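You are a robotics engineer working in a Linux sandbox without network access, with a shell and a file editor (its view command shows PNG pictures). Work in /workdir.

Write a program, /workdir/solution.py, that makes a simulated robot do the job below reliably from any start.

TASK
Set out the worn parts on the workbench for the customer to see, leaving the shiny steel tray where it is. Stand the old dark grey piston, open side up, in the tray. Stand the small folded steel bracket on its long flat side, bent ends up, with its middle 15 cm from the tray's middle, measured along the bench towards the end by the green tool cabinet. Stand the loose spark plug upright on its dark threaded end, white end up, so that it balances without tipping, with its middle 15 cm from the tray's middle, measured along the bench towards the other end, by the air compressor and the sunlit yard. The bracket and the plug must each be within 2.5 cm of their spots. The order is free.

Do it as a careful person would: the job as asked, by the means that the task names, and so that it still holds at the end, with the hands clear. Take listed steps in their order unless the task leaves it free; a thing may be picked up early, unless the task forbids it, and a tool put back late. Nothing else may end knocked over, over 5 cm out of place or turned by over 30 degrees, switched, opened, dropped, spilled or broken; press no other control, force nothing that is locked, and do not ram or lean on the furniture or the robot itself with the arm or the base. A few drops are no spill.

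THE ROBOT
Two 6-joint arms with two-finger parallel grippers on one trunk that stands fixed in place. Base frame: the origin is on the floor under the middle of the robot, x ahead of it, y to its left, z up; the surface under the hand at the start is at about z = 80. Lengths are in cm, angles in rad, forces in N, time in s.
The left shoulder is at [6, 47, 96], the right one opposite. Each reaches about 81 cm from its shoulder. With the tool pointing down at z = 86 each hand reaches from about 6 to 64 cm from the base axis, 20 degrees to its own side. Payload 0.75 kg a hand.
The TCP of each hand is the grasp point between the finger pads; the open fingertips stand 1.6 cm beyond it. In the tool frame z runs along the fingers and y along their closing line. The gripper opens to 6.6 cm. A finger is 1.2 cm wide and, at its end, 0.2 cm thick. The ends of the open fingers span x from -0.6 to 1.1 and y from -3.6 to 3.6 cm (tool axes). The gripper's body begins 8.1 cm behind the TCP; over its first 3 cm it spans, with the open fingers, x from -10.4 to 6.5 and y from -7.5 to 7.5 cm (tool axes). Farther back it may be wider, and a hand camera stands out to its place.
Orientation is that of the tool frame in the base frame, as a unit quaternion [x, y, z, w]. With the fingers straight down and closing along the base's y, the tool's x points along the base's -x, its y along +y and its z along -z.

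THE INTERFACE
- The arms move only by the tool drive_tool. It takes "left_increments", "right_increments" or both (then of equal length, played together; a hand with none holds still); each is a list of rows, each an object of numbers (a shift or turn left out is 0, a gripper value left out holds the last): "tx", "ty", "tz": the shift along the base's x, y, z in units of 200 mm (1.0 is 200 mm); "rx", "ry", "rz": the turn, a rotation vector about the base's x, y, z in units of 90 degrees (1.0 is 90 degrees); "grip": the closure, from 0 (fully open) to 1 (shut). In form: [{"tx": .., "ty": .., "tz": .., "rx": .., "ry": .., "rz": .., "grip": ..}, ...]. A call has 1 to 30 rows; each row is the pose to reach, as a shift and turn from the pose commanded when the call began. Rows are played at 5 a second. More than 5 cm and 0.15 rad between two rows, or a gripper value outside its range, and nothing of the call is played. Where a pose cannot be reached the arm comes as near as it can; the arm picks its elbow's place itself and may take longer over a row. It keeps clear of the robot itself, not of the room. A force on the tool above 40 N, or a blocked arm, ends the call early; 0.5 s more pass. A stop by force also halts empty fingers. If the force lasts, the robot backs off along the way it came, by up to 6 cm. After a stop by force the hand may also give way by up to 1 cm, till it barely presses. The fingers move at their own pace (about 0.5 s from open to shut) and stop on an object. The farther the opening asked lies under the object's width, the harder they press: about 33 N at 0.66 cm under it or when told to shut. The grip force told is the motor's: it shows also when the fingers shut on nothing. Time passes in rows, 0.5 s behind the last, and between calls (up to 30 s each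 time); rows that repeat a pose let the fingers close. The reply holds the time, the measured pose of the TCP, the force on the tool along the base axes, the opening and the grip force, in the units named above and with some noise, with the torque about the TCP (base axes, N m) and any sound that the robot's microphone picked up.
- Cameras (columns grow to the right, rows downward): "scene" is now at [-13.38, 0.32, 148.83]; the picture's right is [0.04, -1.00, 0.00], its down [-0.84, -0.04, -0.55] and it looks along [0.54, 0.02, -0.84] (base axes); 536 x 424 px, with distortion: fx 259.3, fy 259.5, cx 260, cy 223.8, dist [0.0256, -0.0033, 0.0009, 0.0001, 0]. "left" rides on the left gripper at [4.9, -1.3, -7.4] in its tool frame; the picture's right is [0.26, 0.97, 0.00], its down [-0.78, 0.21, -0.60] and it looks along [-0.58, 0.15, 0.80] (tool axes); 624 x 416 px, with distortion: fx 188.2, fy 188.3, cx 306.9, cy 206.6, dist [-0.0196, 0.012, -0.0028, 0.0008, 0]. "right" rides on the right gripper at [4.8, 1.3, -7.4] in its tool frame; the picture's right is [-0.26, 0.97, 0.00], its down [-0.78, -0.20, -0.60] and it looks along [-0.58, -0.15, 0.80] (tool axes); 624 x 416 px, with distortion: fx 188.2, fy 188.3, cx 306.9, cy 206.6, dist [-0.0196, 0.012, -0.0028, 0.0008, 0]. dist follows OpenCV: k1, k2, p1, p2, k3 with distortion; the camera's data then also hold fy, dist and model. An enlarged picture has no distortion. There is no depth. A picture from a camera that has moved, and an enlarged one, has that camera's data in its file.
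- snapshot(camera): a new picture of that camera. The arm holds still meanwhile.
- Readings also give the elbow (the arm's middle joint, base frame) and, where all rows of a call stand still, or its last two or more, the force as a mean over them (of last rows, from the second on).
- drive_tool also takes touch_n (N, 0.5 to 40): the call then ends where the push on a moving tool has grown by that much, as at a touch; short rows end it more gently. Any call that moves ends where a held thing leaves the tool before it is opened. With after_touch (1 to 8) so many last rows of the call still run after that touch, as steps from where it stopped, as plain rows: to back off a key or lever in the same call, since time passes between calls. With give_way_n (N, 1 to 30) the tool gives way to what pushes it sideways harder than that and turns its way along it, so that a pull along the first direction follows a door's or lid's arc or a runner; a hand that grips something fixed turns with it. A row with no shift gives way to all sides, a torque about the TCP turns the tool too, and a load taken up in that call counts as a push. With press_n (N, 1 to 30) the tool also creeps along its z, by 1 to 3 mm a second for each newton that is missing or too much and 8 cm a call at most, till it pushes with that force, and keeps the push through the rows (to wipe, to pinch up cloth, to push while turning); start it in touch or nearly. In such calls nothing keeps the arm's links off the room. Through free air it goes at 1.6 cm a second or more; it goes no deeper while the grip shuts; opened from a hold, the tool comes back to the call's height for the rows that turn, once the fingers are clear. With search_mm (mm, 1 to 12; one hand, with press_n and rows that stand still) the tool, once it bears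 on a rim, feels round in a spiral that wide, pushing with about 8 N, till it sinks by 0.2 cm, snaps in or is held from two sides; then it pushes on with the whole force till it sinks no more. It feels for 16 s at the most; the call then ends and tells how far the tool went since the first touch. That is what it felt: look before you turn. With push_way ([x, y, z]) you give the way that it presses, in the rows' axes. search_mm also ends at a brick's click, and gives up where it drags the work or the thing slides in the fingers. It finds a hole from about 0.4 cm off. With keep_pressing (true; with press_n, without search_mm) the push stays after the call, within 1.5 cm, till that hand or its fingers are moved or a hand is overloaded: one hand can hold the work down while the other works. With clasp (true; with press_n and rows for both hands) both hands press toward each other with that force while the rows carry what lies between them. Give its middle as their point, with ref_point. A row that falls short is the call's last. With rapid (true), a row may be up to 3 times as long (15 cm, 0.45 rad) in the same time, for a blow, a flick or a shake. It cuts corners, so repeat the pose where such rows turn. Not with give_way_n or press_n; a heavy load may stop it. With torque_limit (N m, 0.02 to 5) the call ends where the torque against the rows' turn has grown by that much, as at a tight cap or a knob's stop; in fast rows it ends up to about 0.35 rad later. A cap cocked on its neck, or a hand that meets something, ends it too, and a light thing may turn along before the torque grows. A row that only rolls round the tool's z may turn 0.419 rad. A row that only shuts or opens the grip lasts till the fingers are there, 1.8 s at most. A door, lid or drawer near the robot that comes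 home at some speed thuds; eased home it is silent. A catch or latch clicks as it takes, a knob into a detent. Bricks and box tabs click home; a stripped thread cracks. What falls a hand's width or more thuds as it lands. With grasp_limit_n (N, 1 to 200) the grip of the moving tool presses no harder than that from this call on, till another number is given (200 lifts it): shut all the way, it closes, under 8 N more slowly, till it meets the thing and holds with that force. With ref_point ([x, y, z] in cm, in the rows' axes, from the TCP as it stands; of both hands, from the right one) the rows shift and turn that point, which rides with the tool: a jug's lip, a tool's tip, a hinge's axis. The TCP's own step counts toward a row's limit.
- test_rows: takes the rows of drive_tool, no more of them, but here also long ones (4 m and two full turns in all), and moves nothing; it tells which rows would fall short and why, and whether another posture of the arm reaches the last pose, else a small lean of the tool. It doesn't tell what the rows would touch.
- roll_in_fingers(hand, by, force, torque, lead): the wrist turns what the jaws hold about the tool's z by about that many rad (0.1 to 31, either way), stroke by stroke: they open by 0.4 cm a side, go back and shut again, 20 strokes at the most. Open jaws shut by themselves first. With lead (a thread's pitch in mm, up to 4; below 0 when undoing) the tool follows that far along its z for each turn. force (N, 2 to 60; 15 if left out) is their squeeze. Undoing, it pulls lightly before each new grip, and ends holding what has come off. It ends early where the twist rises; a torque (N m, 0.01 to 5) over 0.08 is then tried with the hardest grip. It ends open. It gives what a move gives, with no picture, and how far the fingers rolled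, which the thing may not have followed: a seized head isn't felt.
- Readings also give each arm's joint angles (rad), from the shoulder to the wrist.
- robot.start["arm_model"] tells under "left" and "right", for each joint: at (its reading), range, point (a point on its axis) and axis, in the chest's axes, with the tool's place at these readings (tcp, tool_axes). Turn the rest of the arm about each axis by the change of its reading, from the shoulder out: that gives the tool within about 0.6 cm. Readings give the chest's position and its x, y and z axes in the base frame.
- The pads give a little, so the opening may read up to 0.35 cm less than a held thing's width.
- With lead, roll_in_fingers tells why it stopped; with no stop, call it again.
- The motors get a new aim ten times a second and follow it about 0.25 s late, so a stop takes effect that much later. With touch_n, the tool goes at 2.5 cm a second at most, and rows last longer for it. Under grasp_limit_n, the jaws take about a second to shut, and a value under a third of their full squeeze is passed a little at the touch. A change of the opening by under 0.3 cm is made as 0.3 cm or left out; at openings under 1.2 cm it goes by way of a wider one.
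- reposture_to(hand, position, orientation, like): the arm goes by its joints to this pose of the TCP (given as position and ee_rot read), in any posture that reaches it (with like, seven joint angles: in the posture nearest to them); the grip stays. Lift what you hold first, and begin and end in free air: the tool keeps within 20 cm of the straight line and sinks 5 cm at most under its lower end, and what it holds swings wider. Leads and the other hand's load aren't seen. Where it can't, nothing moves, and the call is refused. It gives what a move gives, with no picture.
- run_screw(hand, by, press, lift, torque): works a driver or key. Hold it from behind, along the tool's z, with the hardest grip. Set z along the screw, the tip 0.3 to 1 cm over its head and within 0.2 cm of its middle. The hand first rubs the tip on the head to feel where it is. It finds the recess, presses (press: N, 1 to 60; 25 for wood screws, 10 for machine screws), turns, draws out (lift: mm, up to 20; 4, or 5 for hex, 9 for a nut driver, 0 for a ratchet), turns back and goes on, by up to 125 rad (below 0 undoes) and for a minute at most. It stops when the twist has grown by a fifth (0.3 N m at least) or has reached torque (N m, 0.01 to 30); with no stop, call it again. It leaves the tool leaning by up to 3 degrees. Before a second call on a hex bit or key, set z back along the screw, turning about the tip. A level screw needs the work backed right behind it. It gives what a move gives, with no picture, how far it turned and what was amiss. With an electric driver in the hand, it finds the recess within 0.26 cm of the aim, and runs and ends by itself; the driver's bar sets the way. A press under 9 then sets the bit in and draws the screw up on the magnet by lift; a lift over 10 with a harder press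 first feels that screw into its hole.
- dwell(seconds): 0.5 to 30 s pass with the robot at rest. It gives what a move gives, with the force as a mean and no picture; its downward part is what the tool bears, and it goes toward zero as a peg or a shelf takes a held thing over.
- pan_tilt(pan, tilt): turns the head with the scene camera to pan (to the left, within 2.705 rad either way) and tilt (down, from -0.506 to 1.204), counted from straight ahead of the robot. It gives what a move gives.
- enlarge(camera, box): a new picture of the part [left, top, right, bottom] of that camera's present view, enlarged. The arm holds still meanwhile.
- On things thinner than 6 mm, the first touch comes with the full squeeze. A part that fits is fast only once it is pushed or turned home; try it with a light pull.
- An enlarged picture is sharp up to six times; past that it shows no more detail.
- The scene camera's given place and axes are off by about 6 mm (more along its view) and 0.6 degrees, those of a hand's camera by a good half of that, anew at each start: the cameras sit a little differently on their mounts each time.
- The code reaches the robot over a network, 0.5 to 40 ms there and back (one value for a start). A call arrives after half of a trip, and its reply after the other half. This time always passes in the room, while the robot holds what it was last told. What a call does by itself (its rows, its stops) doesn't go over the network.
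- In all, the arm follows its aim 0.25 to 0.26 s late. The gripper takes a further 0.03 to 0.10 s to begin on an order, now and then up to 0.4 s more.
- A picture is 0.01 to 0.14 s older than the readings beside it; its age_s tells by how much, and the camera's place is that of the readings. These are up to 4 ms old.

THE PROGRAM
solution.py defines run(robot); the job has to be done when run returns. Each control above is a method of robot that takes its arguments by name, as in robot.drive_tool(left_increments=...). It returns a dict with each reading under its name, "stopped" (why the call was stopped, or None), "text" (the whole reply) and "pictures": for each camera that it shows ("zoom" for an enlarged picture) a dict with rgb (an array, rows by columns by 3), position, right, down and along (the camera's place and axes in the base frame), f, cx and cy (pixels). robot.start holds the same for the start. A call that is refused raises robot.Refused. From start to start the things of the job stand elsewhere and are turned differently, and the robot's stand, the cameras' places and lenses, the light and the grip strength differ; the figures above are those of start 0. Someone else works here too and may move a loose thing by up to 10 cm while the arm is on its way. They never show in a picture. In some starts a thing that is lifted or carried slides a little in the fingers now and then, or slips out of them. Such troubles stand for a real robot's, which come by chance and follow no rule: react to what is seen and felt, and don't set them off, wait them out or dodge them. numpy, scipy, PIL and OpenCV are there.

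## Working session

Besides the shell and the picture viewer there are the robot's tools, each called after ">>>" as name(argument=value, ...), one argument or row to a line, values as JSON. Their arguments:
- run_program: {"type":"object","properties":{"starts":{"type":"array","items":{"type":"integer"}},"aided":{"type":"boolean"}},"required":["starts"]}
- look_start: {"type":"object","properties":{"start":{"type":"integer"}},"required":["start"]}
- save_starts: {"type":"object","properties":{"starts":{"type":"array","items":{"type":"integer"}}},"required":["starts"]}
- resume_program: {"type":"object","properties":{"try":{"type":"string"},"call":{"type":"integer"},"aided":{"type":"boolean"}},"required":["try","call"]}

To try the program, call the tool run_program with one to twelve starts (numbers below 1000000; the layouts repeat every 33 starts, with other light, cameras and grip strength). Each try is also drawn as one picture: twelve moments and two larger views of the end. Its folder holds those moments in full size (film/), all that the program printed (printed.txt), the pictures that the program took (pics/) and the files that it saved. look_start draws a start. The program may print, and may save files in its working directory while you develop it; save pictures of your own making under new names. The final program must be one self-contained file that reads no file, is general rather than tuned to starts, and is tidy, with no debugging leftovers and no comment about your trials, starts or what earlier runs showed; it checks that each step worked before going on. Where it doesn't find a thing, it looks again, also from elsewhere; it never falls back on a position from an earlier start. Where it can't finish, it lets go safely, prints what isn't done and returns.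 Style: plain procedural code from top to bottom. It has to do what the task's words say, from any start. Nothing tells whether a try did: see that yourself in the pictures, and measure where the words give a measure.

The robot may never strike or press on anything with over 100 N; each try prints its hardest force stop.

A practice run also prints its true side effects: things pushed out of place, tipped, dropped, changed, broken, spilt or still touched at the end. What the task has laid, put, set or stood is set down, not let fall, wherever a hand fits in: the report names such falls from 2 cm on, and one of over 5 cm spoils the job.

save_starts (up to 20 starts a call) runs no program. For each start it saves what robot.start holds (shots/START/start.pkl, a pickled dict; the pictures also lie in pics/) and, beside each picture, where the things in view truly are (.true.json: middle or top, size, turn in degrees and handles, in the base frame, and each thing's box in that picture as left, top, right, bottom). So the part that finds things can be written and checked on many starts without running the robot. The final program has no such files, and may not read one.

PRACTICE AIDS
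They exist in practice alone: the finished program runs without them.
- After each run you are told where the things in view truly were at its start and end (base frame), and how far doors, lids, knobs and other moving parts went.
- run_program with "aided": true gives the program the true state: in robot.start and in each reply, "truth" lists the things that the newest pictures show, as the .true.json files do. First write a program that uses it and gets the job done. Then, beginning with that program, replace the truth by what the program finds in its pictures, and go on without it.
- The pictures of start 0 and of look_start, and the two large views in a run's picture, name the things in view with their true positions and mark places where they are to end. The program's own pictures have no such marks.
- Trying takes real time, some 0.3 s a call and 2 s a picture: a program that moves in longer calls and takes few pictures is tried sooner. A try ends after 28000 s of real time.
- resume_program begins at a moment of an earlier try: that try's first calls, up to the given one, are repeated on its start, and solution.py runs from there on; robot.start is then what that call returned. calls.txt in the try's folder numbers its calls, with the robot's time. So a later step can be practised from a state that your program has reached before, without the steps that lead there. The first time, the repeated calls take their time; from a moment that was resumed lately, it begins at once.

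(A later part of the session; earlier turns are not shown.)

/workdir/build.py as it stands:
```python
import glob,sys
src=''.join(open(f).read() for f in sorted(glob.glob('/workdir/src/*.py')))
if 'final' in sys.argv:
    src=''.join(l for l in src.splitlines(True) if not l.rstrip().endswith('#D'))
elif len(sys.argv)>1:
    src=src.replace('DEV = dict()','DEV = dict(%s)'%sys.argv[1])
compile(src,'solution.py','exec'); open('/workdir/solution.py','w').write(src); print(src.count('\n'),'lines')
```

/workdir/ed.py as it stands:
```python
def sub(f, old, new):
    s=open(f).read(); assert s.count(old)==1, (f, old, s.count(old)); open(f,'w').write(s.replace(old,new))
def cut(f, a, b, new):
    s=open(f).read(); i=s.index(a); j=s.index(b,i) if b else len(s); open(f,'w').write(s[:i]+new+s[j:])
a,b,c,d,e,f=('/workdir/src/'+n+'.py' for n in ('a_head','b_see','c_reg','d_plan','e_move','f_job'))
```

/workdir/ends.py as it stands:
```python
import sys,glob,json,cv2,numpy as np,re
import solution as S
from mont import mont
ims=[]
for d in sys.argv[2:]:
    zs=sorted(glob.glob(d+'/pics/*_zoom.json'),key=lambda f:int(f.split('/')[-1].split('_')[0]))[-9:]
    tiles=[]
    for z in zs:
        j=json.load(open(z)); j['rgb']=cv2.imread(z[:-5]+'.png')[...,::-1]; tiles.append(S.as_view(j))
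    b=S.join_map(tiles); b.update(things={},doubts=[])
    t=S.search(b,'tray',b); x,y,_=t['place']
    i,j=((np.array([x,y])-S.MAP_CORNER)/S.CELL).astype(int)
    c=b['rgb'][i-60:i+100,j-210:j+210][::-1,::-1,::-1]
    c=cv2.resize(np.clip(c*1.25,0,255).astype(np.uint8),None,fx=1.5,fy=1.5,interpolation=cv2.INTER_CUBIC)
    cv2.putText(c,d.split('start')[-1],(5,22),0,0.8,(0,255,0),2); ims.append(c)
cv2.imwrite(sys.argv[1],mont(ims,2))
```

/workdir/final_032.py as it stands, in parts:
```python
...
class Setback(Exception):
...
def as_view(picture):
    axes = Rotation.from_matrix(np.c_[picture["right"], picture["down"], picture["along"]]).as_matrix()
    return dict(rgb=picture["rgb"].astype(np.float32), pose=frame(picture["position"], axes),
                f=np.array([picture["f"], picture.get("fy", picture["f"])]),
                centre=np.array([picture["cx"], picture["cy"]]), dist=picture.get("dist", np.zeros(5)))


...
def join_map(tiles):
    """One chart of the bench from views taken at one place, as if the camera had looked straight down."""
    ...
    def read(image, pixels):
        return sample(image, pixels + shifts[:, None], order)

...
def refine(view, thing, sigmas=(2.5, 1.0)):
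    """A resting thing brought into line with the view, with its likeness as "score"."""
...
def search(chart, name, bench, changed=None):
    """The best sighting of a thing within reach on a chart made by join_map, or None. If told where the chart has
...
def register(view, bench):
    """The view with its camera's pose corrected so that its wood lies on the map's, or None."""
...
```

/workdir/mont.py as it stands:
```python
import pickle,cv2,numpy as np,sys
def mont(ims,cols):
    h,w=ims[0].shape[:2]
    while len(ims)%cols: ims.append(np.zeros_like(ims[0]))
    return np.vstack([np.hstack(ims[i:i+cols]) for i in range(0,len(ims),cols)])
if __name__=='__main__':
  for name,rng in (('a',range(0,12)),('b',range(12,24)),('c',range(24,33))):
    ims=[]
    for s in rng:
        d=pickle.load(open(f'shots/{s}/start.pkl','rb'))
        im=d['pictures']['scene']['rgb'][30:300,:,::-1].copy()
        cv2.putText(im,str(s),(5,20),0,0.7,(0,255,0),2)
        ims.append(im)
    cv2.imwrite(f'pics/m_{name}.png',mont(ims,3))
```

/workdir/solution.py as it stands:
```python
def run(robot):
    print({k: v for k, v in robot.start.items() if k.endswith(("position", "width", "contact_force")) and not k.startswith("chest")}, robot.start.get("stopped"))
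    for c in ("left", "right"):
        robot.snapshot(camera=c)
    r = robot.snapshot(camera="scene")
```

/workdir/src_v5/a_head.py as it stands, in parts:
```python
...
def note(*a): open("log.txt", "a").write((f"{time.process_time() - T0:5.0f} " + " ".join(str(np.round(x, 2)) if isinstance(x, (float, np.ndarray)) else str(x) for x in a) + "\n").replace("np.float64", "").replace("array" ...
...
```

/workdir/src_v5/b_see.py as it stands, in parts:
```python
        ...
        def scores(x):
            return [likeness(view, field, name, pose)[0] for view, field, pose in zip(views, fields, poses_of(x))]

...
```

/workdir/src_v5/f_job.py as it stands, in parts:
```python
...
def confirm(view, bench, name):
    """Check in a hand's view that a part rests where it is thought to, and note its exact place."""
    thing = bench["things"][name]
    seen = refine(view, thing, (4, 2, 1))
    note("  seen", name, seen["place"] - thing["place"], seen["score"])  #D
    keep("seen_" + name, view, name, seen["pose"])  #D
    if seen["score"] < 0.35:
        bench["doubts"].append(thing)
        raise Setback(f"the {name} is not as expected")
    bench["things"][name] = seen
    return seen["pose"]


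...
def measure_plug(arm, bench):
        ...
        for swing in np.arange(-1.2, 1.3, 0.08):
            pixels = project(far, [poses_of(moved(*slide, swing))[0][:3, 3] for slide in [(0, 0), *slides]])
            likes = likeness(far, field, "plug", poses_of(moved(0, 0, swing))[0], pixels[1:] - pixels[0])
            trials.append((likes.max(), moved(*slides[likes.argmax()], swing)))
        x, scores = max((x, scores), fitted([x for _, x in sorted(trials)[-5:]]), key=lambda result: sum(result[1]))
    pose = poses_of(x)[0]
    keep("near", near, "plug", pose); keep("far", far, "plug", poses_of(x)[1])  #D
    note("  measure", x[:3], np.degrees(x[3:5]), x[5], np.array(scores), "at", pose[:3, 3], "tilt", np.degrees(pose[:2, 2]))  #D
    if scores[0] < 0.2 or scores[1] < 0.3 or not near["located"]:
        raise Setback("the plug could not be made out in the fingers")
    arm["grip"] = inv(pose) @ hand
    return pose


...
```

```bash
cd /workdir; cp final_032.py solution.py; python - <<'E'
import glob,re,numpy as np
rows=[]
for f in sorted(glob.glob('runs/0*/log.txt')):
    n=int(f.split('/')[1][:3])
    if n<12: continue
    L=open(f).read().split('\n'); k=0
    for i,l in enumerate(L):
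        if 'PLAN' in l: k=0
        m=re.search(r'seen (\w+) \[(.*?)\] ([-\d.]+)',l)
        if m:
            k+=1; d=np.array(m[2].split(),float)
            nxt=[x for x in L[i+1:i+90] if 'SETBACK' in x or 'survey {' in x or 'lowered' in x or 'PLAN' in x][:1]
            rows.append((m[1],k,np.hypot(*d[:2]),d[2],float(m[3]),f.split('/')[1],nxt[0][6:70] if nxt and 'SETBACK' in nxt[0] else ''))
for n in ('piston','bracket','plug'):
    for k in (1,2,3):
        r=[x for x in rows if x[0]==n and x[1]==k]
        if not r: continue
        s=np.array([x[4] for x in r]); d=np.array([x[2] for x in r])
        print(n,k,len(r),'score pct',np.percentile(s,[0,5,10,25,50,100]).round(2),'dist',np.percentile(d,[50,90,95,100]).round(2))
for x in sorted(rows,key=lambda x:(x[0],x[4])):
    if x[4]<0.52 or x[2]>(0.8 if x[1]!=2 else 0.4): print(x[0],x[1],'d %.1f yaw %.0f s %.2f'%x[2:5],x[5],x[6])
E
```

```text
piston 1 116 score pct [0.12 0.27 0.41 0.63 0.72 0.85] dist [0.09 0.57 2.46 9.78]
piston 2 108 score pct [0.07 0.45 0.54 0.66 0.74 0.86] dist [0.03 0.07 0.16 0.69]
bracket 1 147 score pct [0.01 0.41 0.47 0.54 0.59 0.86] dist [ 0.13  0.27  0.33 35.57]
bracket 2 141 score pct [0.29 0.36 0.4  0.5  0.55 0.86] dist [0.09 0.25 0.31 0.68]
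plug 1 124 score pct [0.15 0.57 0.62 0.65 0.66 0.72] dist [0.05 0.11 0.13 2.76]
plug 2 120 score pct [0.31 0.59 0.65 0.67 0.69 0.74] dist [0.02 0.04 0.06 1.56]
plug 3 51 score pct [0.48 0.51 0.52 0.55 0.57 0.71] dist [0.07 0.12 0.17 0.28]
bracket 1 d 2.6 yaw 3 s 0.01 013_start68 SETBACK the bracket is not as expected
bracket 1 d 2.2 yaw 1 s 0.02 016_start84 SETBACK the bracket is not as expected
bracket 1 d 4.5 yaw 1 s 0.16 014_start70 SETBACK the bracket is not as expected
bracket 1 d 2.9 yaw -11 s 0.21 026_start108 SETBACK the bracket is not as expected
bracket 2 d 0.5 yaw 12 s 0.29 013_start67 SETBACK the bracket is not as expected
bracket 2 d 0.2 yaw 6 s 0.30 013_start66 SETBACK the bracket is not as expected
bracket 2 d 0.2 yaw 2 s 0.31 013_start66 SETBACK the bracket is not as expected
bracket 1 d 0.3 yaw 5 s 0.32 013_start67 SETBACK the bracket is not as expected
bracket 2 d 0.3 yaw 6 s 0.33 013_start68 SETBACK the bracket is not as expected
bracket 2 d 0.5 yaw 13 s 0.33 013_start68 SETBACK the bracket is not as expected
bracket 2 d 0.5 yaw 13 s 0.34 013_start67 SETBACK the bracket is not as expected
bracket 2 d 0.7 yaw -16 s 0.36 013_start66 SETBACK the fingers did not close on the bracket
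bracket 1 d 0.2 yaw -1 s 0.36 013_start66 SETBACK the bracket is not as expected
bracket 2 d 0.1 yaw -2 s 0.36 013_start68 SETBACK the fingers did not close on the bracket
bracket 2 d 0.1 yaw -2 s 0.38 013_start66 SETBACK the fingers did not close on the bracket
bracket 2 d 0.1 yaw -0 s 0.38 013_start66 SETBACK the fingers did not close on the bracket
bracket 2 d 0.1 yaw -3 s 0.38 013_start68 SETBACK the fingers did not close on the bracket
bracket 2 d 0.2 yaw 4 s 0.38 013_start68 SETBACK the fingers did not close on the bracket
bracket 2 d 0.1 yaw -2 s 0.38 013_start68 SETBACK the fingers did not close on the bracket
bracket 2 d 0.3 yaw 6 s 0.39 013_start67 SETBACK the fingers did not close on the bracket
bracket 1 d 0.1 yaw -2 s 0.40 013_start68 SETBACK the bracket is not as expected
bracket 2 d 0.0 yaw -1 s 0.40 017_start89 
bracket 2 d 0.2 yaw 3 s 0.41 013_start67 SETBACK the fingers did not close on the bracket
bracket 1 d 0.1 yaw 1 s 0.41 013_start67 SETBACK the fingers did not close on the bracket
bracket 1 d 0.1 yaw 4 s 0.42 013_start66 SETBACK the fingers did not close on the bracket
bracket 2 d 0.2 yaw -4 s 0.42 013_start68 SETBACK the fingers did not close on the bracket
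bracket 1 d 0.3 yaw 3 s 0.44 021_start90 
bracket 1 d 0.1 yaw -2 s 0.45 013_start68 SETBACK the fingers did not close on the bracket
bracket 1 d 0.1 yaw 1 s 0.45 013_start68 SETBACK the fingers did not close on the bracket
bracket 2 d 0.3 yaw 10 s 0.46 013_start67 SETBACK the fingers did not close on the bracket
bracket 2 d 0.2 yaw -3 s 0.46 013_start67 SETBACK the fingers did not close on the bracket
bracket 2 d 0.2 yaw -0 s 0.46 013_start68 SETBACK the fingers did not close on the bracket
bracket 1 d 0.2 yaw 1 s 0.46 013_start68 SETBACK the fingers did not close on the bracket
bracket 2 d 0.0 yaw -1 s 0.47 013_start66 SETBACK the fingers did not close on the bracket
bracket 2 d 0.4 yaw 13 s 0.47 013_start67 SETBACK the fingers did not close on the bracket
bracket 1 d 0.0 yaw 0 s 0.47 013_start68 SETBACK the bracket is not as expected
bracket 1 d 0.3 yaw 2 s 0.47 017_start88 SETBACK the bracket slipped out of the fingers
bracket 2 d 0.1 yaw -0 s 0.47 017_start88 SETBACK the bracket slipped out of the fingers
bracket 1 d 35.6 yaw 105 s 0.47 026_start106 SETBACK the left hand did not get where it should
bracket 1 d 0.3 yaw 3 s 0.47 026_start108 SETBACK the bracket slipped out of the fingers
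bracket 2 d 0.1 yaw -0 s 0.47 026_start108 SETBACK the bracket slipped out of the fingers
bracket 2 d 0.0 yaw -1 s 0.48 013_start66 SETBACK the fingers did not close on the bracket
bracket 2 d 0.1 yaw -2 s 0.48 013_start68 SETBACK the fingers did not close on the bracket
bracket 1 d 0.1 yaw -1 s 0.48 017_start88 SETBACK the bracket slipped out of the fingers
bracket 2 d 0.0 yaw -1 s 0.48 017_start89 SETBACK the bracket slipped out of the fingers
bracket 1 d 0.1 yaw -1 s 0.48 017_start89 SETBACK the bracket slipped out of the fingers
bracket 2 d 0.0 yaw -1 s 0.48 017_start89 SETBACK the bracket slipped out of the fingers
bracket 1 d 0.1 yaw -0 s 0.48 017_start89 SETBACK the bracket slipped out of the fingers
bracket 2 d 0.0 yaw -1 s 0.48 017_start89 SETBACK the bracket slipped out of the fingers
bracket 1 d 0.1 yaw -1 s 0.48 026_start107 SETBACK the bracket slipped out of the fingers
bracket 1 d 0.1 yaw 2 s 0.49 013_start66 SETBACK the fingers did not close on the bracket
bracket 1 d 0.1 yaw -0 s 0.49 016_start74 
bracket 1 d 0.1 yaw -0 s 0.49 017_start88 SETBACK the bracket slipped out of the fingers
bracket 1 d 0.1 yaw -1 s 0.49 017_start89 SETBACK the bracket slipped out of the fingers
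bracket 2 d 0.0 yaw -0 s 0.49 026_start106 
bracket 1 d 0.1 yaw -0 s 0.49 026_start108 SETBACK the bracket slipped out of the fingers
bracket 1 d 0.1 yaw 2 s 0.50 013_start68 SETBACK the fingers did not close on the bracket
bracket 2 d 0.2 yaw 0 s 0.50 013_start68 SETBACK the fingers did not close on the bracket
bracket 2 d 0.2 yaw 1 s 0.50 013_start68 SETBACK the fingers did not close on the bracket
bracket 1 d 0.1 yaw 1 s 0.50 014_start70 
bracket 1 d 0.0 yaw -0 s 0.50 016_start79 
bracket 2 d 0.0 yaw -0 s 0.50 016_start79 
bracket 2 d 0.1 yaw -0 s 0.50 017_start87 SETBACK the bracket slipped out of the fingers
bracket 2 d 0.0 yaw -0 s 0.50 017_start88 SETBACK the bracket slipped out of the fingers
bracket 2 d 0.1 yaw -1 s 0.50 017_start89 SETBACK the bracket slipped out of the fingers
bracket 2 d 0.1 yaw -0 s 0.50 026_start108 
bracket 2 d 0.2 yaw 1 s 0.51 012_start63 
bracket 2 d 0.2 yaw -2 s 0.51 013_start66 SETBACK the fingers did not close on the bracket
bracket 2 d 0.1 yaw -2 s 0.51 013_start66 SETBACK the fingers did not close on the bracket
bracket 1 d 0.1 yaw 3 s 0.51 013_start66 SETBACK the bracket is not as expected
bracket 2 d 0.0 yaw -0 s 0.51 014_start70 
bracket 2 d 0.1 yaw 1 s 0.51 016_start75 
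bracket 2 d 0.0 yaw 0 s 0.51 017_start86 SETBACK the bracket slipped out of the fingers
bracket 1 d 0.2 yaw -1 s 0.51 017_start88 SETBACK the bracket slipped out of the fingers
bracket 2 d 0.0 yaw 0 s 0.51 017_start88 SETBACK the bracket slipped out of the fingers
bracket 1 d 0.1 yaw -1 s 0.51 017_start89 SETBACK the bracket slipped out of the fingers
bracket 1 d 0.1 yaw 1 s 0.51 026_start105 SETBACK the bracket slipped out of the fingers
bracket 1 d 0.1 yaw -3 s 0.51 026_start106 
bracket 1 d 0.1 yaw -1 s 0.51 026_start108 
piston 2 d 0.4 yaw 0 s 0.07 014_start71 SETBACK the piston is not as expected
piston 1 d 2.4 yaw 43 s 0.12 013_start66 SETBACK the piston is not as expected
piston 1 d 2.7 yaw 0 s 0.14 012_start62 SETBACK the piston is not as expected
piston 1 d 0.9 yaw 0 s 0.14 026_start107 SETBACK the piston is not as expected
piston 1 d 3.5 yaw 0 s 0.19 012_start63 SETBACK the piston is not as expected
piston 1 d 5.3 yaw 0 s 0.19 012_start65 SETBACK the piston is not as expected
piston 1 d 5.5 yaw 45 s 0.23 013_start67 SETBACK the piston is not as expected
piston 1 d 0.6 yaw 6 s 0.28 026_start108 SETBACK the piston is not as expected
piston 1 d 0.7 yaw 7 s 0.28 026_start108 SETBACK the piston is not as expected
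piston 1 d 0.1 yaw 0 s 0.36 030_start90 
piston 1 d 0.0 yaw 0 s 0.37 030_start90 
piston 1 d 1.0 yaw -8 s 0.38 014_start71 SETBACK the fingers did not close on the piston
piston 2 d 0.5 yaw -2 s 0.40 014_start71 SETBACK the fingers did not close on the piston
piston 1 d 0.1 yaw 0 s 0.40 030_start90 
piston 1 d 0.0 yaw 0 s 0.42 030_start90 
piston 2 d 0.0 yaw 0 s 0.42 030_start90 
piston 1 d 0.0 yaw 0 s 0.43 030_start90 
piston 2 d 0.0 yaw 0 s 0.44 030_start90 
piston 2 d 0.0 yaw 0 s 0.44 030_start90 
piston 1 d 0.0 yaw 0 s 0.45 030_start90 
piston 2 d 0.0 yaw 0 s 0.45 030_start90 
piston 2 d 0.0 yaw 0 s 0.46 030_start90 
piston 2 d 0.0 yaw 0 s 0.46 030_start90 
piston 2 d 0.7 yaw 0 s 0.47 017_start91 SETBACK the piston slipped out of the fingers
piston 1 d 0.2 yaw 2 s 0.50 017_start90 SETBACK the piston slipped out of the fingers
piston 2 d 0.0 yaw 0 s 0.51 017_start90 SETBACK the piston slipped out of the fingers
piston 1 d 2.1 yaw 0 s 0.64 023_start88 
piston 1 d 6.3 yaw 0 s 0.69 012_start60 SETBACK the piston slipped out of the fingers
piston 1 d 9.8 yaw 0 s 0.78 033_start117 
plug 1 d 0.8 yaw 0 s 0.15 017_start87 SETBACK the plug is not as expected
plug 1 d 2.8 yaw 0 s 0.20 017_start87 SETBACK the plug is not as expected
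plug 2 d 0.1 yaw 6 s 0.31 017_start87 SETBACK the plug is not as expected
plug 1 d 0.1 yaw 1 s 0.35 017_start88 
plug 1 d 0.3 yaw -1 s 0.37 017_start87 SETBACK the plug is not as expected
plug 1 d 0.2 yaw 1 s 0.39 026_start104 SETBACK the plug slipped out of the fingers
plug 2 d 0.1 yaw 0 s 0.42 020_start101 
plug 2 d 0.8 yaw -2 s 0.44 026_start104 SETBACK the plug slipped out of the fingers
plug 2 d 1.6 yaw 8 s 0.47 017_start88 
plug 3 d 0.1 yaw 0 s 0.48 025_start101 
plug 3 d 0.2 yaw 0 s 0.49 023_start88 
plug 3 d 0.1 yaw 0 s 0.50 016_start79 
plug 2 d 0.1 yaw -3 s 0.51 020_start101 
plug 1 d 0.2 yaw -1 s 0.51 020_start101 
```

```bash
cd /workdir; cat > t_conf.py <<'E'
import sys,glob,json,cv2,numpy as np
import final_032 as S
def load(f):
    j=json.load(open(f+'.json')); j['rgb']=cv2.imread(f+'.png')[...,::-1]; return S.as_view(j)
for d,scene,name,looks in (('runs/032_start117',61,'piston',['079_right','082_right']),('runs/032_start121',74,'bracket',['095_left']),('runs/032_start117',10,'piston',['031_right','036_right']),('runs/032_start117',106,'piston',['123_right','126_right'])):
    b=S.join_map([load(f'{d}/pics/{scene+i:03d}_zoom') for i in range(1,10)]); b.update(things={},doubts=[])
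    t=S.search(b,name,b); print(d,name,t['place'].round(1),round(t['score'],2))
    for l in looks:
        v=S.register(load(f'{d}/pics/{l}'),b)
        if not v: print('no reg'); continue
        s=S.refine(v,t,(4,2,1)); print('  ',l,(s['place']-t['place']).round(2),round(s['score'],2)); t=s
E
python t_conf.py; python - <<'E'
import glob,re,numpy as np
rows=[]
for f in sorted(glob.glob('/workdir/runs/0*/log.txt')):
    if int(f.split('/')[3][:3])<14: continue
    L=open(f).read().split('\n'); k=0
    for i,l in enumerate(L):
        if 'PLAN' in l: k=0
        m=re.search(r'seen (\w+) \[(.*?)\] ([-\d.]+)',l)
        if m:
            k+=1; d=np.array(m[2].split(),float)
            if k==2: rows.append((float(m[3])-s,m[1],s,np.hypot(*d[:2]),f.split('/')[3]))
            s=float(m[3])
for r in sorted(rows)[:14]: print('%.2f %s %.2f d %.1f %s'%r)
print(len(rows))
E
```

```text
runs/032_start117 piston [40.6 -6.4  0. ] 0.77
   079_right [0.23 1.72 0.  ] 0.4
   082_right [ 0.18 -0.47  0.  ] 0.44
runs/032_start121 bracket [34.7 15.9 90.3] 0.8
   095_left [ -0.12 -32.43  93.46] 0.46
runs/032_start117 piston [40.9 -6.3  0. ] 0.78
   031_right [0.02 0.03 0.  ] 0.78
   036_right [ 0.02 -0.05  0.  ] 0.84
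runs/032_start117 piston [35.8 -3.8  0. ] 0.76
   123_right [ 0.07 -0.02  0.  ] 0.83
   126_right [-0.02  0.01  0.  ] 0.84
-0.71 piston 0.78 d 0.4 014_start71
-0.14 bracket 0.54 d 0.0 017_start89
-0.11 bracket 0.64 d 0.2 017_start86
-0.11 bracket 0.65 d 0.3 023_start88
-0.11 bracket 0.66 d 0.3 017_start86
-0.11 piston 0.64 d 0.3 023_start88
-0.10 bracket 0.60 d 0.1 017_start87
-0.10 bracket 0.61 d 0.1 016_start75
-0.10 bracket 0.66 d 0.2 017_start86
-0.10 plug 0.61 d 0.1 020_start101
-0.09 plug 0.51 d 0.1 020_start101
-0.09 bracket 0.62 d 0.1 026_start104
-0.08 bracket 0.61 d 0.2 026_start104
-0.07 bracket 0.65 d 0.2 016_start80
282
```

```bash
cd /workdir; python - <<'E'
import glob,re,numpy as np
r=[]
for f in sorted(glob.glob('/workdir/runs/0*/log.txt')):
    if int(f.split('/')[3][:3])<14: continue
    for l in open(f):
        m=re.search(r'measure \[(.*?)\] \[(.*?)\] \S+ \[(.*?)\]',l)
        if m: r.append((np.linalg.norm(np.array(m[1].split(),float)),m[2],m[3],f.split('/')[3]))
print(len(r)); [print(x) for x in sorted(r)[-6:]]
exec(open('ed.py').read())
sub(f,'''    if seen["score"] < 0.35:
''','''    off = norm(seen["place"][:2] - thing["place"][:2])
    if off > 3 or seen["score"] < (0.35 if off < 0.6 else 0.55):
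''')
sub(f,'''if scores[0] < 0.2 or scores[1] < 0.3 or not near["located"]:''','''if scores[0] < 0.2 or scores[1] < 0.3 or norm(x[:3]) > 3.5 or not near["located"]:''')
E
diff -r src src_v5; python build.py resume=1
```

```text
167
(np.float64(0.44056781543821383), ' 0.34 -1.73', '0.59 0.28', '026_start107')
(np.float64(0.470425339453563), ' 5.15 -1.31', '0.47 0.46', '016_start84')
(np.float64(0.5359104402789705), ' 0.72 -1.5 ', '0.59 0.27', '026_start107')
(np.float64(0.575065213693195), ' 1.41 -1.98', '0.59 0.26', '026_start107')
(np.float64(0.6653570470055908), '15.36 -3.53', '0.4  0.39', '024_start89')
(np.float64(1.4705781176122539), '-0.59  0.91', '0.5  0.42', '017_start88')
diff -r src/f_job.py src_v5/f_job.py
139,140c139
<     off = norm(seen["place"][:2] - thing["place"][:2])
<     if off > 3 or seen["score"] < (0.35 if off < 0.6 else 0.55):
---
>     if seen["score"] < 0.35:
227c226
<     if scores[0] < 0.2 or scores[1] < 0.3 or norm(x[:3]) > 3.5 or not near["located"]:
---
>     if scores[0] < 0.2 or scores[1] < 0.3 or not near["located"]:
1110 lines
```

```bash
cd /workdir; python build.py final; awk 'length>120{print FNR": "length}' solution.py; grep -c "#D\|DEV\|note(" solution.py; diff solution.py final_032.py; md5sum solution.py
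```

```text
1068 lines
0
875,876c875
<     off = norm(seen["place"][:2] - thing["place"][:2])
<     if off > 3 or seen["score"] < (0.35 if off < 0.6 else 0.55):
---
>     if seen["score"] < 0.35:
958c957
<     if scores[0] < 0.2 or scores[1] < 0.3 or norm(x[:3]) > 3.5 or not near["located"]:
---
>     if scores[0] < 0.2 or scores[1] < 0.3 or not near["located"]:
786d7036ba774f3631116dd03f5c87be  solution.py
```

>>> run_program(
  starts=[122,123,124,125,126,127,128,129,130,131,132,133],
)

```text
start 122: the program ran to its end; ended at 251 s after 211 calls; force stops 0; side effects: none; picture: runs/037_start122/film.png
truly, at the start (base frame, cm): old piston middle [30.6, 8.7, 81.8], turned 116.0 degrees; bolt dish top [56.5, -7.0, 80.4], turned -90.0 degrees; steel bracket middle [43.3, 6.5, 81.0], turned -90.0 degrees; workbench top [73.0, 12.5, 80.0], turned -90.0 degrees; old spark plug middle [36.4, -18.0, 80.8], turned -90.0 degrees; parts tray middle [56.5, -7.0, 81.2], turned -90.0 degrees; right bench drawer middle [38.9, -12.5, 67.0], slid to 0.0 (shut 0.0, open 34.0)
truly, at the end (base frame, cm): old piston middle [56.5, -7.0, 82.2], turned 71.0 degrees; bolt dish top [56.5, -7.0, 80.4], turned -90.0 degrees; steel bracket middle [56.4, 7.8, 81.0], turned -59.0 degrees; workbench top [73.0, 12.5, 80.0], turned -90.0 degrees; old spark plug middle [56.2, -21.8, 83.3], turned 44.0 degrees
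truly, parts that move: right bench drawer slides from 0 (shut) to 340 (open) mm: 0 at the start, 0 to 0 on the way, 0 at the end; left bench drawer slides from 0 (shut) to 340 (open) mm: 0 at the start, 0 to 0 on the way, 0 at the end
All three parts stand on their spots.

start 123: the program ran to its end; ended at 289 s after 235 calls; force stops 0; side effects: none; picture: runs/037_start123/film.png
truly, at the start (base frame, cm): old piston middle [32.9, 12.5, 81.8], turned 107.0 degrees; bolt dish top [63.1, 5.8, 80.4], turned -90.0 degrees; steel bracket middle [34.1, 21.7, 81.0], turned -90.0 degrees; workbench top [73.0, 22.5, 80.0], turned -90.0 degrees; old spark plug middle [36.4, -8.0, 80.8], turned -90.0 degrees; right bench drawer middle [38.9, -2.5, 67.0], slid to 0.0 (shut 0.0, open 34.0); parts tray middle [63.1, 5.8, 81.2], turned -90.0 degrees
truly, at the end (base frame, cm): old piston middle [63.0, 6.0, 82.2], turned 61.0 degrees; bolt dish top [63.1, 5.8, 80.4], turned -90.0 degrees; steel bracket middle [63.2, 20.9, 81.0], turned -59.0 degrees; workbench top [73.0, 22.5, 80.0], turned -90.0 degrees; old spark plug middle [62.9, -9.6, 83.3], turned 48.0 degrees
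truly, parts that move: right bench drawer slides from 0 (shut) to 340 (open) mm: 0 at the start, 0 to 0 on the way, 0 at the end; left bench drawer slides from 0 (shut) to 340 (open) mm: 0 at the start, 0 to 0 on the way, 0 at the end
the bracket is not as expected
All three parts stand on their spots.

start 124: the program ran to its end; ended at 254 s after 207 calls; force stops 0; side effects: none; picture: runs/037_start124/film.png
truly, at the start (base frame, cm): old piston middle [32.9, 7.8, 81.8], turned -167.0 degrees; bolt dish top [57.9, -8.9, 80.4], turned -90.0 degrees; steel bracket middle [39.3, -1.2, 81.0], turned -90.0 degrees; workbench top [73.0, 12.5, 80.0], turned -90.0 degrees; old spark plug middle [36.4, -18.0, 80.8], turned -90.0 degrees; parts tray middle [57.9, -8.9, 81.2], turned -90.0 degrees; right bench drawer middle [38.9, -12.5, 67.0], slid to 0.0 (shut 0.0, open 34.0)
truly, at the end (base frame, cm): old piston middle [57.9, -9.9, 82.2], turned 173.0 degrees; bolt dish top [57.9, -8.9, 80.4], turned -90.0 degrees; steel bracket middle [57.7, 6.4, 81.0], turned -45.0 degrees; workbench top [73.0, 12.5, 80.0], turned -90.0 degrees; old spark plug middle [57.7, -24.2, 83.3], turned 63.0 degrees; left bench drawer middle [38.9, 40.5, 67.0], slid to 0.0 (shut 0.0, open 34.0)
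truly, parts that move: right bench drawer slides from 0 (shut) to 340 (open) mm: 0 at the start, 0 to 0 on the way, 0 at the end; left bench drawer slides from 0 (shut) to 340 (open) mm: 0 at the start, 0 to 0 on the way, 0 at the end
All three parts stand on their spots.

start 125: the program ran to its end; ended at 277 s after 232 calls; force stops 0; side effects: none; picture: runs/037_start125/film.png
truly, at the start (base frame, cm): old piston middle [29.6, -1.9, 81.8], turned -120.0 degrees; bolt dish top [60.7, 2.0, 80.4], turned -90.0 degrees; steel bracket middle [36.4, 15.1, 81.0], turned -90.0 degrees; workbench top [73.0, 12.5, 80.0], turned -90.0 degrees; old spark plug middle [36.4, -18.0, 80.8], turned -90.0 degrees; parts tray middle [60.7, 2.0, 81.2], turned -90.0 degrees; right bench drawer middle [38.9, -12.5, 67.0], slid to 0.0 (shut 0.0, open 34.0)
truly, at the end (base frame, cm): old piston middle [60.7, 2.0, 82.2], turned -44.0 degrees; bolt dish top [60.7, 2.0, 80.4], turned -90.0 degrees; steel bracket middle [61.0, 17.3, 81.0], turned -75.0 degrees; workbench top [73.0, 12.5, 80.0], turned -90.0 degrees; old spark plug middle [60.6, -13.1, 83.3], turned 45.0 degrees; left bench drawer middle [38.9, 40.5, 67.0], slid to 0.0 (shut 0.0, open 34.0)
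truly, parts that move: right bench drawer slides from 0 (shut) to 340 (open) mm: 0 at the start, 0 to 0 on the way, 0 at the end; left bench drawer slides from 0 (shut) to 340 (open) mm: 0 at the start, 0 to 0 on the way, 0 at the end
the bracket is not as expected
All three parts stand on their spots.

start 126: the program ran to its end; ended at 254 s after 213 calls; force stops 0; side effects: none; picture: runs/037_start126/film.png
truly, at the start (base frame, cm): old piston middle [27.2, -12.4, 81.8], turned -150.0 degrees; bolt dish top [52.0, -15.4, 80.4], turned -90.0 degrees; steel bracket middle [34.7, 14.0, 81.0], turned -90.0 degrees; workbench top [73.0, 12.5, 80.0], turned -90.0 degrees; old spark plug middle [36.4, -18.0, 80.8], turned -90.0 degrees; parts tray middle [52.0, -15.4, 81.2], turned -90.0 degrees; right bench drawer middle [38.9, -12.5, 67.0], slid to 0.0 (shut 0.0, open 34.0)
truly, at the end (base frame, cm): old piston middle [52.1, -15.2, 82.2], turned -135.0 degrees; bolt dish top [52.0, -15.4, 80.4], turned -90.0 degrees; steel bracket middle [51.8, -0.5, 81.0], turned -58.0 degrees; workbench top [73.0, 12.5, 80.0], turned -90.0 degrees; old spark plug middle [52.1, -30.7, 83.3], turned 44.0 degrees
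truly, parts that move: right bench drawer slides from 0 (shut) to 340 (open) mm: 0 at the start, 0 to 0 on the way, 0 at the end; left bench drawer slides from 0 (shut) to 340 (open) mm: 0 at the start, 0 to 0 on the way, 0 at the end
All three parts stand on their spots.

start 127: the program ran to its end; ended at 268 s after 233 calls; force stops 0; side effects: none; picture: runs/037_start127/film.png
truly, at the start (base frame, cm): old piston middle [24.7, 0.6, 81.8], turned 50.0 degrees; bolt dish top [58.8, 1.8, 80.4], turned -90.0 degrees; steel bracket middle [25.5, 12.0, 81.0], turned -90.0 degrees; workbench top [73.0, 17.5, 80.0], turned -90.0 degrees; old spark plug middle [36.4, -13.0, 80.8], turned -90.0 degrees; right bench drawer middle [38.9, -7.5, 67.0], slid to 0.0 (shut 0.0, open 34.0); parts tray middle [58.8, 1.8, 81.2], turned -90.0 degrees
truly, at the end (base frame, cm): old piston middle [58.2, 1.8, 82.2], turned 125.0 degrees; bolt dish top [58.6, 1.9, 80.4], turned -91.0 degrees; steel bracket middle [58.4, 17.2, 81.0], turned -43.0 degrees; workbench top [73.0, 17.5, 80.0], turned -90.0 degrees; old spark plug middle [58.6, -13.6, 83.3], turned 59.0 degrees; left bench drawer middle [38.9, 45.5, 67.0], slid to 0.0 (shut 0.0, open 34.0)
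truly, parts that move: right bench drawer slides from 0 (shut) to 340 (open) mm: 0 at the start, 0 to 0 on the way, 0 at the end; left bench drawer slides from 0 (shut) to 340 (open) mm: 0 at the start, 0 to 0 on the way, 0 at the end
All three parts stand on their spots.

start 128: the program ran to its end; ended at 247 s after 205 calls; force stops 0; side effects: none; picture: runs/037_start128/film.png
truly, at the start (base frame, cm): old piston middle [25.4, -3.3, 81.8], turned -163.0 degrees; bolt dish top [51.0, -5.8, 80.4], turned -90.0 degrees; steel bracket middle [24.8, 10.9, 81.0], turned -90.0 degrees; workbench top [73.0, 17.5, 80.0], turned -90.0 degrees; old spark plug middle [36.4, -13.0, 80.8], turned -90.0 degrees; parts tray middle [51.0, -5.8, 81.2], turned -90.0 degrees; right bench drawer middle [38.9, -7.5, 67.0], slid to 0.0 (shut 0.0, open 34.0)
truly, at the end (base frame, cm): old piston middle [50.9, -5.8, 82.2], turned -149.0 degrees; bolt dish top [51.0, -5.8, 80.4], turned -90.0 degrees; steel bracket middle [50.9, 9.2, 81.0], turned -46.0 degrees; workbench top [73.0, 17.5, 80.0], turned -90.0 degrees; old spark plug middle [50.9, -20.6, 83.3], turned 59.0 degrees; left bench drawer middle [38.9, 45.5, 67.0], slid to 0.0 (shut 0.0, open 34.0)
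truly, parts that move: right bench drawer slides from 0 (shut) to 340 (open) mm: 0 at the start, 0 to 0 on the way, 0 at the end; left bench drawer slides from 0 (shut) to 340 (open) mm: 0 at the start, 0 to 0 on the way, 0 at the end
All three parts stand on their spots.

start 129: the program ran to its end; ended at 912 s after 616 calls; force stops 0; side effects: none; picture: runs/037_start129/film.png
truly, at the start (base frame, cm): old piston middle [39.0, -4.7, 81.8], turned 9.0 degrees; bolt dish top [56.6, -3.8, 80.4], turned -90.0 degrees; steel bracket middle [41.7, 5.4, 81.0], turned -90.0 degrees; workbench top [73.0, 17.5, 80.0], turned -90.0 degrees; old spark plug middle [36.4, -13.0, 80.8], turned -90.0 degrees; parts tray middle [56.6, -3.8, 81.2], turned -90.0 degrees; right bench drawer middle [38.9, -7.5, 67.0], slid to 0.0 (shut 0.0, open 34.0)
truly, at the end (base frame, cm): old piston middle [53.7, -4.2, 83.2], turned 20.0 degrees; bolt dish top [56.6, -3.8, 80.4], turned -90.0 degrees; steel bracket middle [56.5, 11.1, 81.0], turned -59.0 degrees; workbench top [73.0, 17.5, 80.0], turned -90.0 degrees; old spark plug middle [56.6, -18.9, 83.3], turned 45.0 degrees
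truly, parts that move: right bench drawer slides from 0 (shut) to 340 (open) mm: 0 at the start, 0 to 0 on the way, 0 at the end; left bench drawer slides from 0 (shut) to 340 (open) mm: 0 at the start, 0 to 0 on the way, 0 at the end
the piston slipped out of the fingers
the piston is not as expected
the piston is not as expected
the bracket is not as expected
the piston is not as expected
the piston is not as expected
the piston is not as expected
the piston is not as expected
the piston is not as expected
the piston is not as expected
the piston is not as expected
the piston is not as expected
the piston is not as expected
the piston is not as expected
the piston is not as expected
the piston is not as expected
Not done: piston

start 130: the program ran to its end; ended at 248 s after 208 calls; force stops 0; side effects: none; picture: runs/037_start130/film.png
truly, at the start (base frame, cm): old piston middle [28.9, -3.3, 81.8], turned 152.0 degrees; bolt dish top [56.9, -9.1, 80.4], turned -90.0 degrees; steel bracket middle [39.7, -1.8, 81.0], turned -90.0 degrees; workbench top [73.0, 12.5, 80.0], turned -90.0 degrees; old spark plug middle [36.4, -18.0, 80.8], turned -90.0 degrees; parts tray middle [56.9, -9.1, 81.2], turned -90.0 degrees; right bench drawer middle [38.9, -12.5, 67.0], slid to 0.0 (shut 0.0, open 34.0)
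truly, at the end (base frame, cm): old piston middle [56.9, -9.1, 82.2], turned 168.0 degrees; bolt dish top [56.9, -9.1, 80.4], turned -90.0 degrees; steel bracket middle [56.8, 5.8, 81.0], turned -44.0 degrees; workbench top [73.0, 12.5, 80.0], turned -90.0 degrees; old spark plug middle [56.8, -23.9, 83.3], turned 47.0 degrees; left bench drawer middle [38.9, 40.5, 67.0], slid to 0.0 (shut 0.0, open 34.0)
truly, parts that move: right bench drawer slides from 0 (shut) to 340 (open) mm: 0 at the start, 0 to 0 on the way, 0 at the end; left bench drawer slides from 0 (shut) to 340 (open) mm: 0 at the start, 0 to 0 on the way, 0 at the end
All three parts stand on their spots.

start 131: the program ran to its end; ended at 291 s after 242 calls; force stops 0; side effects: none; picture: runs/037_start131/film.png
truly, at the start (base frame, cm): old piston middle [38.0, -4.8, 81.8], turned -166.0 degrees; bolt dish top [48.8, 2.7, 80.4], turned -90.0 degrees; steel bracket middle [25.7, 10.9, 81.0], turned -90.0 degrees; workbench top [73.0, 17.5, 80.0], turned -90.0 degrees; old spark plug middle [36.4, -13.0, 80.8], turned -90.0 degrees; parts tray middle [48.8, 2.7, 81.2], turned -90.0 degrees; right bench drawer middle [38.9, -7.5, 67.0], slid to 0.0 (shut 0.0, open 34.0)
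truly, at the end (base frame, cm): old piston middle [48.7, 2.7, 82.2], turned 170.0 degrees; bolt dish top [48.8, 2.7, 80.4], turned -90.0 degrees; steel bracket middle [48.9, 17.1, 81.0], turned -61.0 degrees; workbench top [73.0, 17.5, 80.0], turned -90.0 degrees; old spark plug middle [48.6, -12.1, 83.3], turned 61.0 degrees; left bench drawer middle [38.9, 45.5, 67.0], slid to 0.0 (shut 0.0, open 34.0)
truly, parts that move: right bench drawer slides from 0 (shut) to 340 (open) mm: 0 at the start, 0 to 0 on the way, 0 at the end; left bench drawer slides from 0 (shut) to 340 (open) mm: 0 at the start, 0 to 0 on the way, 0 at the end
the piston is not as expected
All three parts stand on their spots.

start 132: the program ran to its end; ended at 268 s after 231 calls; force stops 0; side effects: none; picture: runs/037_start132/film.png
truly, at the start (base frame, cm): old piston middle [38.7, 0.6, 81.8], turned 66.0 degrees; bolt dish top [51.2, -12.9, 80.4], turned -90.0 degrees; steel bracket middle [27.9, 10.2, 81.0], turned -90.0 degrees; workbench top [73.0, 12.5, 80.0], turned -90.0 degrees; old spark plug middle [36.4, -18.0, 80.8], turned -90.0 degrees; parts tray middle [51.2, -12.9, 81.2], turned -90.0 degrees; right bench drawer middle [38.9, -12.5, 67.0], slid to 0.0 (shut 0.0, open 34.0); wire brush middle [76.0, -44.0, 82.0], turned -88.0 degrees; left bench drawer middle [38.9, 40.5, 67.0], slid to 0.0 (shut 0.0, open 34.0)
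truly, at the end (base frame, cm): old piston middle [51.1, -12.8, 82.2], turned 50.0 degrees; bolt dish top [51.1, -13.0, 80.4], turned -90.0 degrees; steel bracket middle [51.4, 1.5, 81.0], turned -46.0 degrees; workbench top [73.0, 12.5, 80.0], turned -90.0 degrees; old spark plug middle [50.8, -28.1, 83.3], turned 45.0 degrees; left bench drawer middle [38.9, 40.5, 67.0], slid to 0.0 (shut 0.0, open 34.0)
truly, parts that move: right bench drawer slides from 0 (shut) to 340 (open) mm: 0 at the start, 0 to 0 on the way, 0 at the end; left bench drawer slides from 0 (shut) to 340 (open) mm: 0 at the start, 0 to 0 on the way, 0 at the end
All three parts stand on their spots.

start 133: the program ran to its end; ended at 303 s after 270 calls; force stops 0; side effects: none; picture: runs/037_start133/film.png
truly, at the start (base frame, cm): old piston middle [31.3, 6.2, 81.8], turned 171.0 degrees; bolt dish top [55.0, 2.4, 80.4], turned -90.0 degrees; steel bracket middle [37.0, 8.5, 81.0], turned -90.0 degrees; workbench top [78.0, 17.5, 80.0], turned -90.0 degrees; old spark plug middle [41.4, -13.0, 80.8], turned -90.0 degrees; parts tray middle [55.0, 2.4, 81.2], turned -90.0 degrees; right bench drawer middle [43.9, -7.5, 67.0], slid to 0.0 (shut 0.0, open 34.0)
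truly, at the end (base frame, cm): old piston middle [55.0, 2.4, 82.2], turned 140.0 degrees; bolt dish top [55.0, 2.4, 80.4], turned -90.0 degrees; steel bracket middle [55.2, 17.3, 81.0], turned -60.0 degrees; workbench top [78.0, 17.5, 80.0], turned -90.0 degrees; old spark plug middle [54.7, -12.7, 83.3], turned 60.0 degrees
truly, parts that move: right bench drawer slides from 0 (shut) to 340 (open) mm: 0 at the start, 0 to 0 on the way, 0 at the end; left bench drawer slides from 0 (shut) to 340 (open) mm: 0 at the start, 0 to 0 on the way, 0 at the end
the plug slipped out of the fingers
All three parts stand on their spots.
```

```bash
cd /workdir; cp solution.py final_037.py; python ends.py ends037.png runs/037_start*; ls runs/037_start129/pics | grep -v zoom | grep png | tr '\n' ' '; awk '{k=$4; if(k!=p){if(p)printf "%s-%s:%s ", a,b,substr(p,1,3); a=$1; p=k} b=$1} END{print a"-"b":"p}' runs/037_start129/calls.txt
```

```text
000_left.png 000_right.png 000_scene.png 009_scene.png 030_right.png 035_right.png 051_right.png 065_scene.png 083_right.png 086_right.png 097_scene.png 115_right.png 125_scene.png 146_left.png 156_scene.png 172_left.png 175_left.png 195_left.png 198_left.png 199_left.png 209_left.png 228_scene.png 244_right.png 248_right.png 272_right.png 275_right.png 279_right.png 282_right.png 285_right.png 286_right.png 290_right.png 298_right.png 301_right.png 309_scene.png 326_right.png 335_scene.png 352_right.png 361_scene.png 378_right.png 387_scene.png 404_right.png 414_scene.png 430_right.png 441_scene.png 457_right.png 467_scene.png 483_right.png 493_scene.png 509_right.png 520_scene.png 536_right.png 546_scene.png 562_right.png 571_scene.png 587_right.png 596_scene.png 612_right.png 622_scene.png 633_scene.png 644_scene.png 1-6:dri 7-7:pan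 8-8:sna 9-17:enl 18-21:dri 22-22:enl 23-26:dri 27-27:sna 28-30:dri 31-31:sna 32-44:dri 45-45:sna 46-54:dri 55-55:pan 56-56:sna 57-65:enl 66-71:dri 72-72:sna 73-74:dri 75-75:sna 76-82:dri 83-83:pan 84-84:sna 85-93:enl 94-99:dri 100-100:sna 101-107:dri 108-108:pan 109-109:sna 110-118:enl 119-122:dri 123-123:enl 124-127:dri 128-128:sna 129-135:dri 136-136:pan 137-137:sna 138-146:enl 147-151:dri 152-152:sna 153-154:dri 155-155:sna 156-172:dri 173-173:sna 174-175:dri 176-177:sna 178-186:dri 187-187:sna 188-202:dri 203-203:pan 204-204:sna 205-213:enl 214-218:dri 219-219:sna 220-222:dri 223-223:sna 224-245:dri 246-246:sna 247-248:dri 249-249:sna 250-251:dri 252-252:sna 253-254:dri 255-255:sna 256-257:dri 258-259:sna 260-260:enl 261-262:dri 263-263:sna 264-264:enl 265-269:dri 270-270:sna 271-271:enl 272-272:dri 273-273:sna 274-279:dri 280-280:pan 281-281:sna 282-290:enl 291-296:dri 297-297:sna 298-304:dri 305-305:pan 306-306:sna 307-315:enl 316-321:dri 322-322:sna 323-329:dri 330-330:pan 331-331:sna 332-340:enl 341-346:dri 347-347:sna 348-354:dri 355-355:pan 356-356:sna 357-365:enl 366-371:dri 372-372:sna 373-380:dri 381-381:pan 382-382:sna 383-391:enl 392-397:dri 398-398:sna 399-406:dri 407-407:pan 408-408:sna 409-417:enl 418-423:dri 424-424:sna 425-431:dri 432-432:pan 433-433:sna 434-442:enl 443-448:dri 449-449:sna 450-456:dri 457-457:pan 458-458:sna 459-467:enl 468-473:dri 474-474:sna 475-482:dri 483-483:pan 484-484:sna 485-493:enl 494-499:dri 500-500:sna 501-507:dri 508-508:pan 509-509:sna 510-518:enl 519-524:dri 525-525:sna 526-532:dri 533-533:pan 534-534:sna 535-543:enl 544-549:dri 550-550:sna 551-557:dri 558-558:pan 559-559:sna 560-568:enl 569-574:dri 575-575:sna 576-583:dri 584-584:pan 585-585:sna 586-594:enl 595-595:pan 596-596:sna 597-605:enl 606-606:pan 607-607:sna 608-616:enlarge
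```

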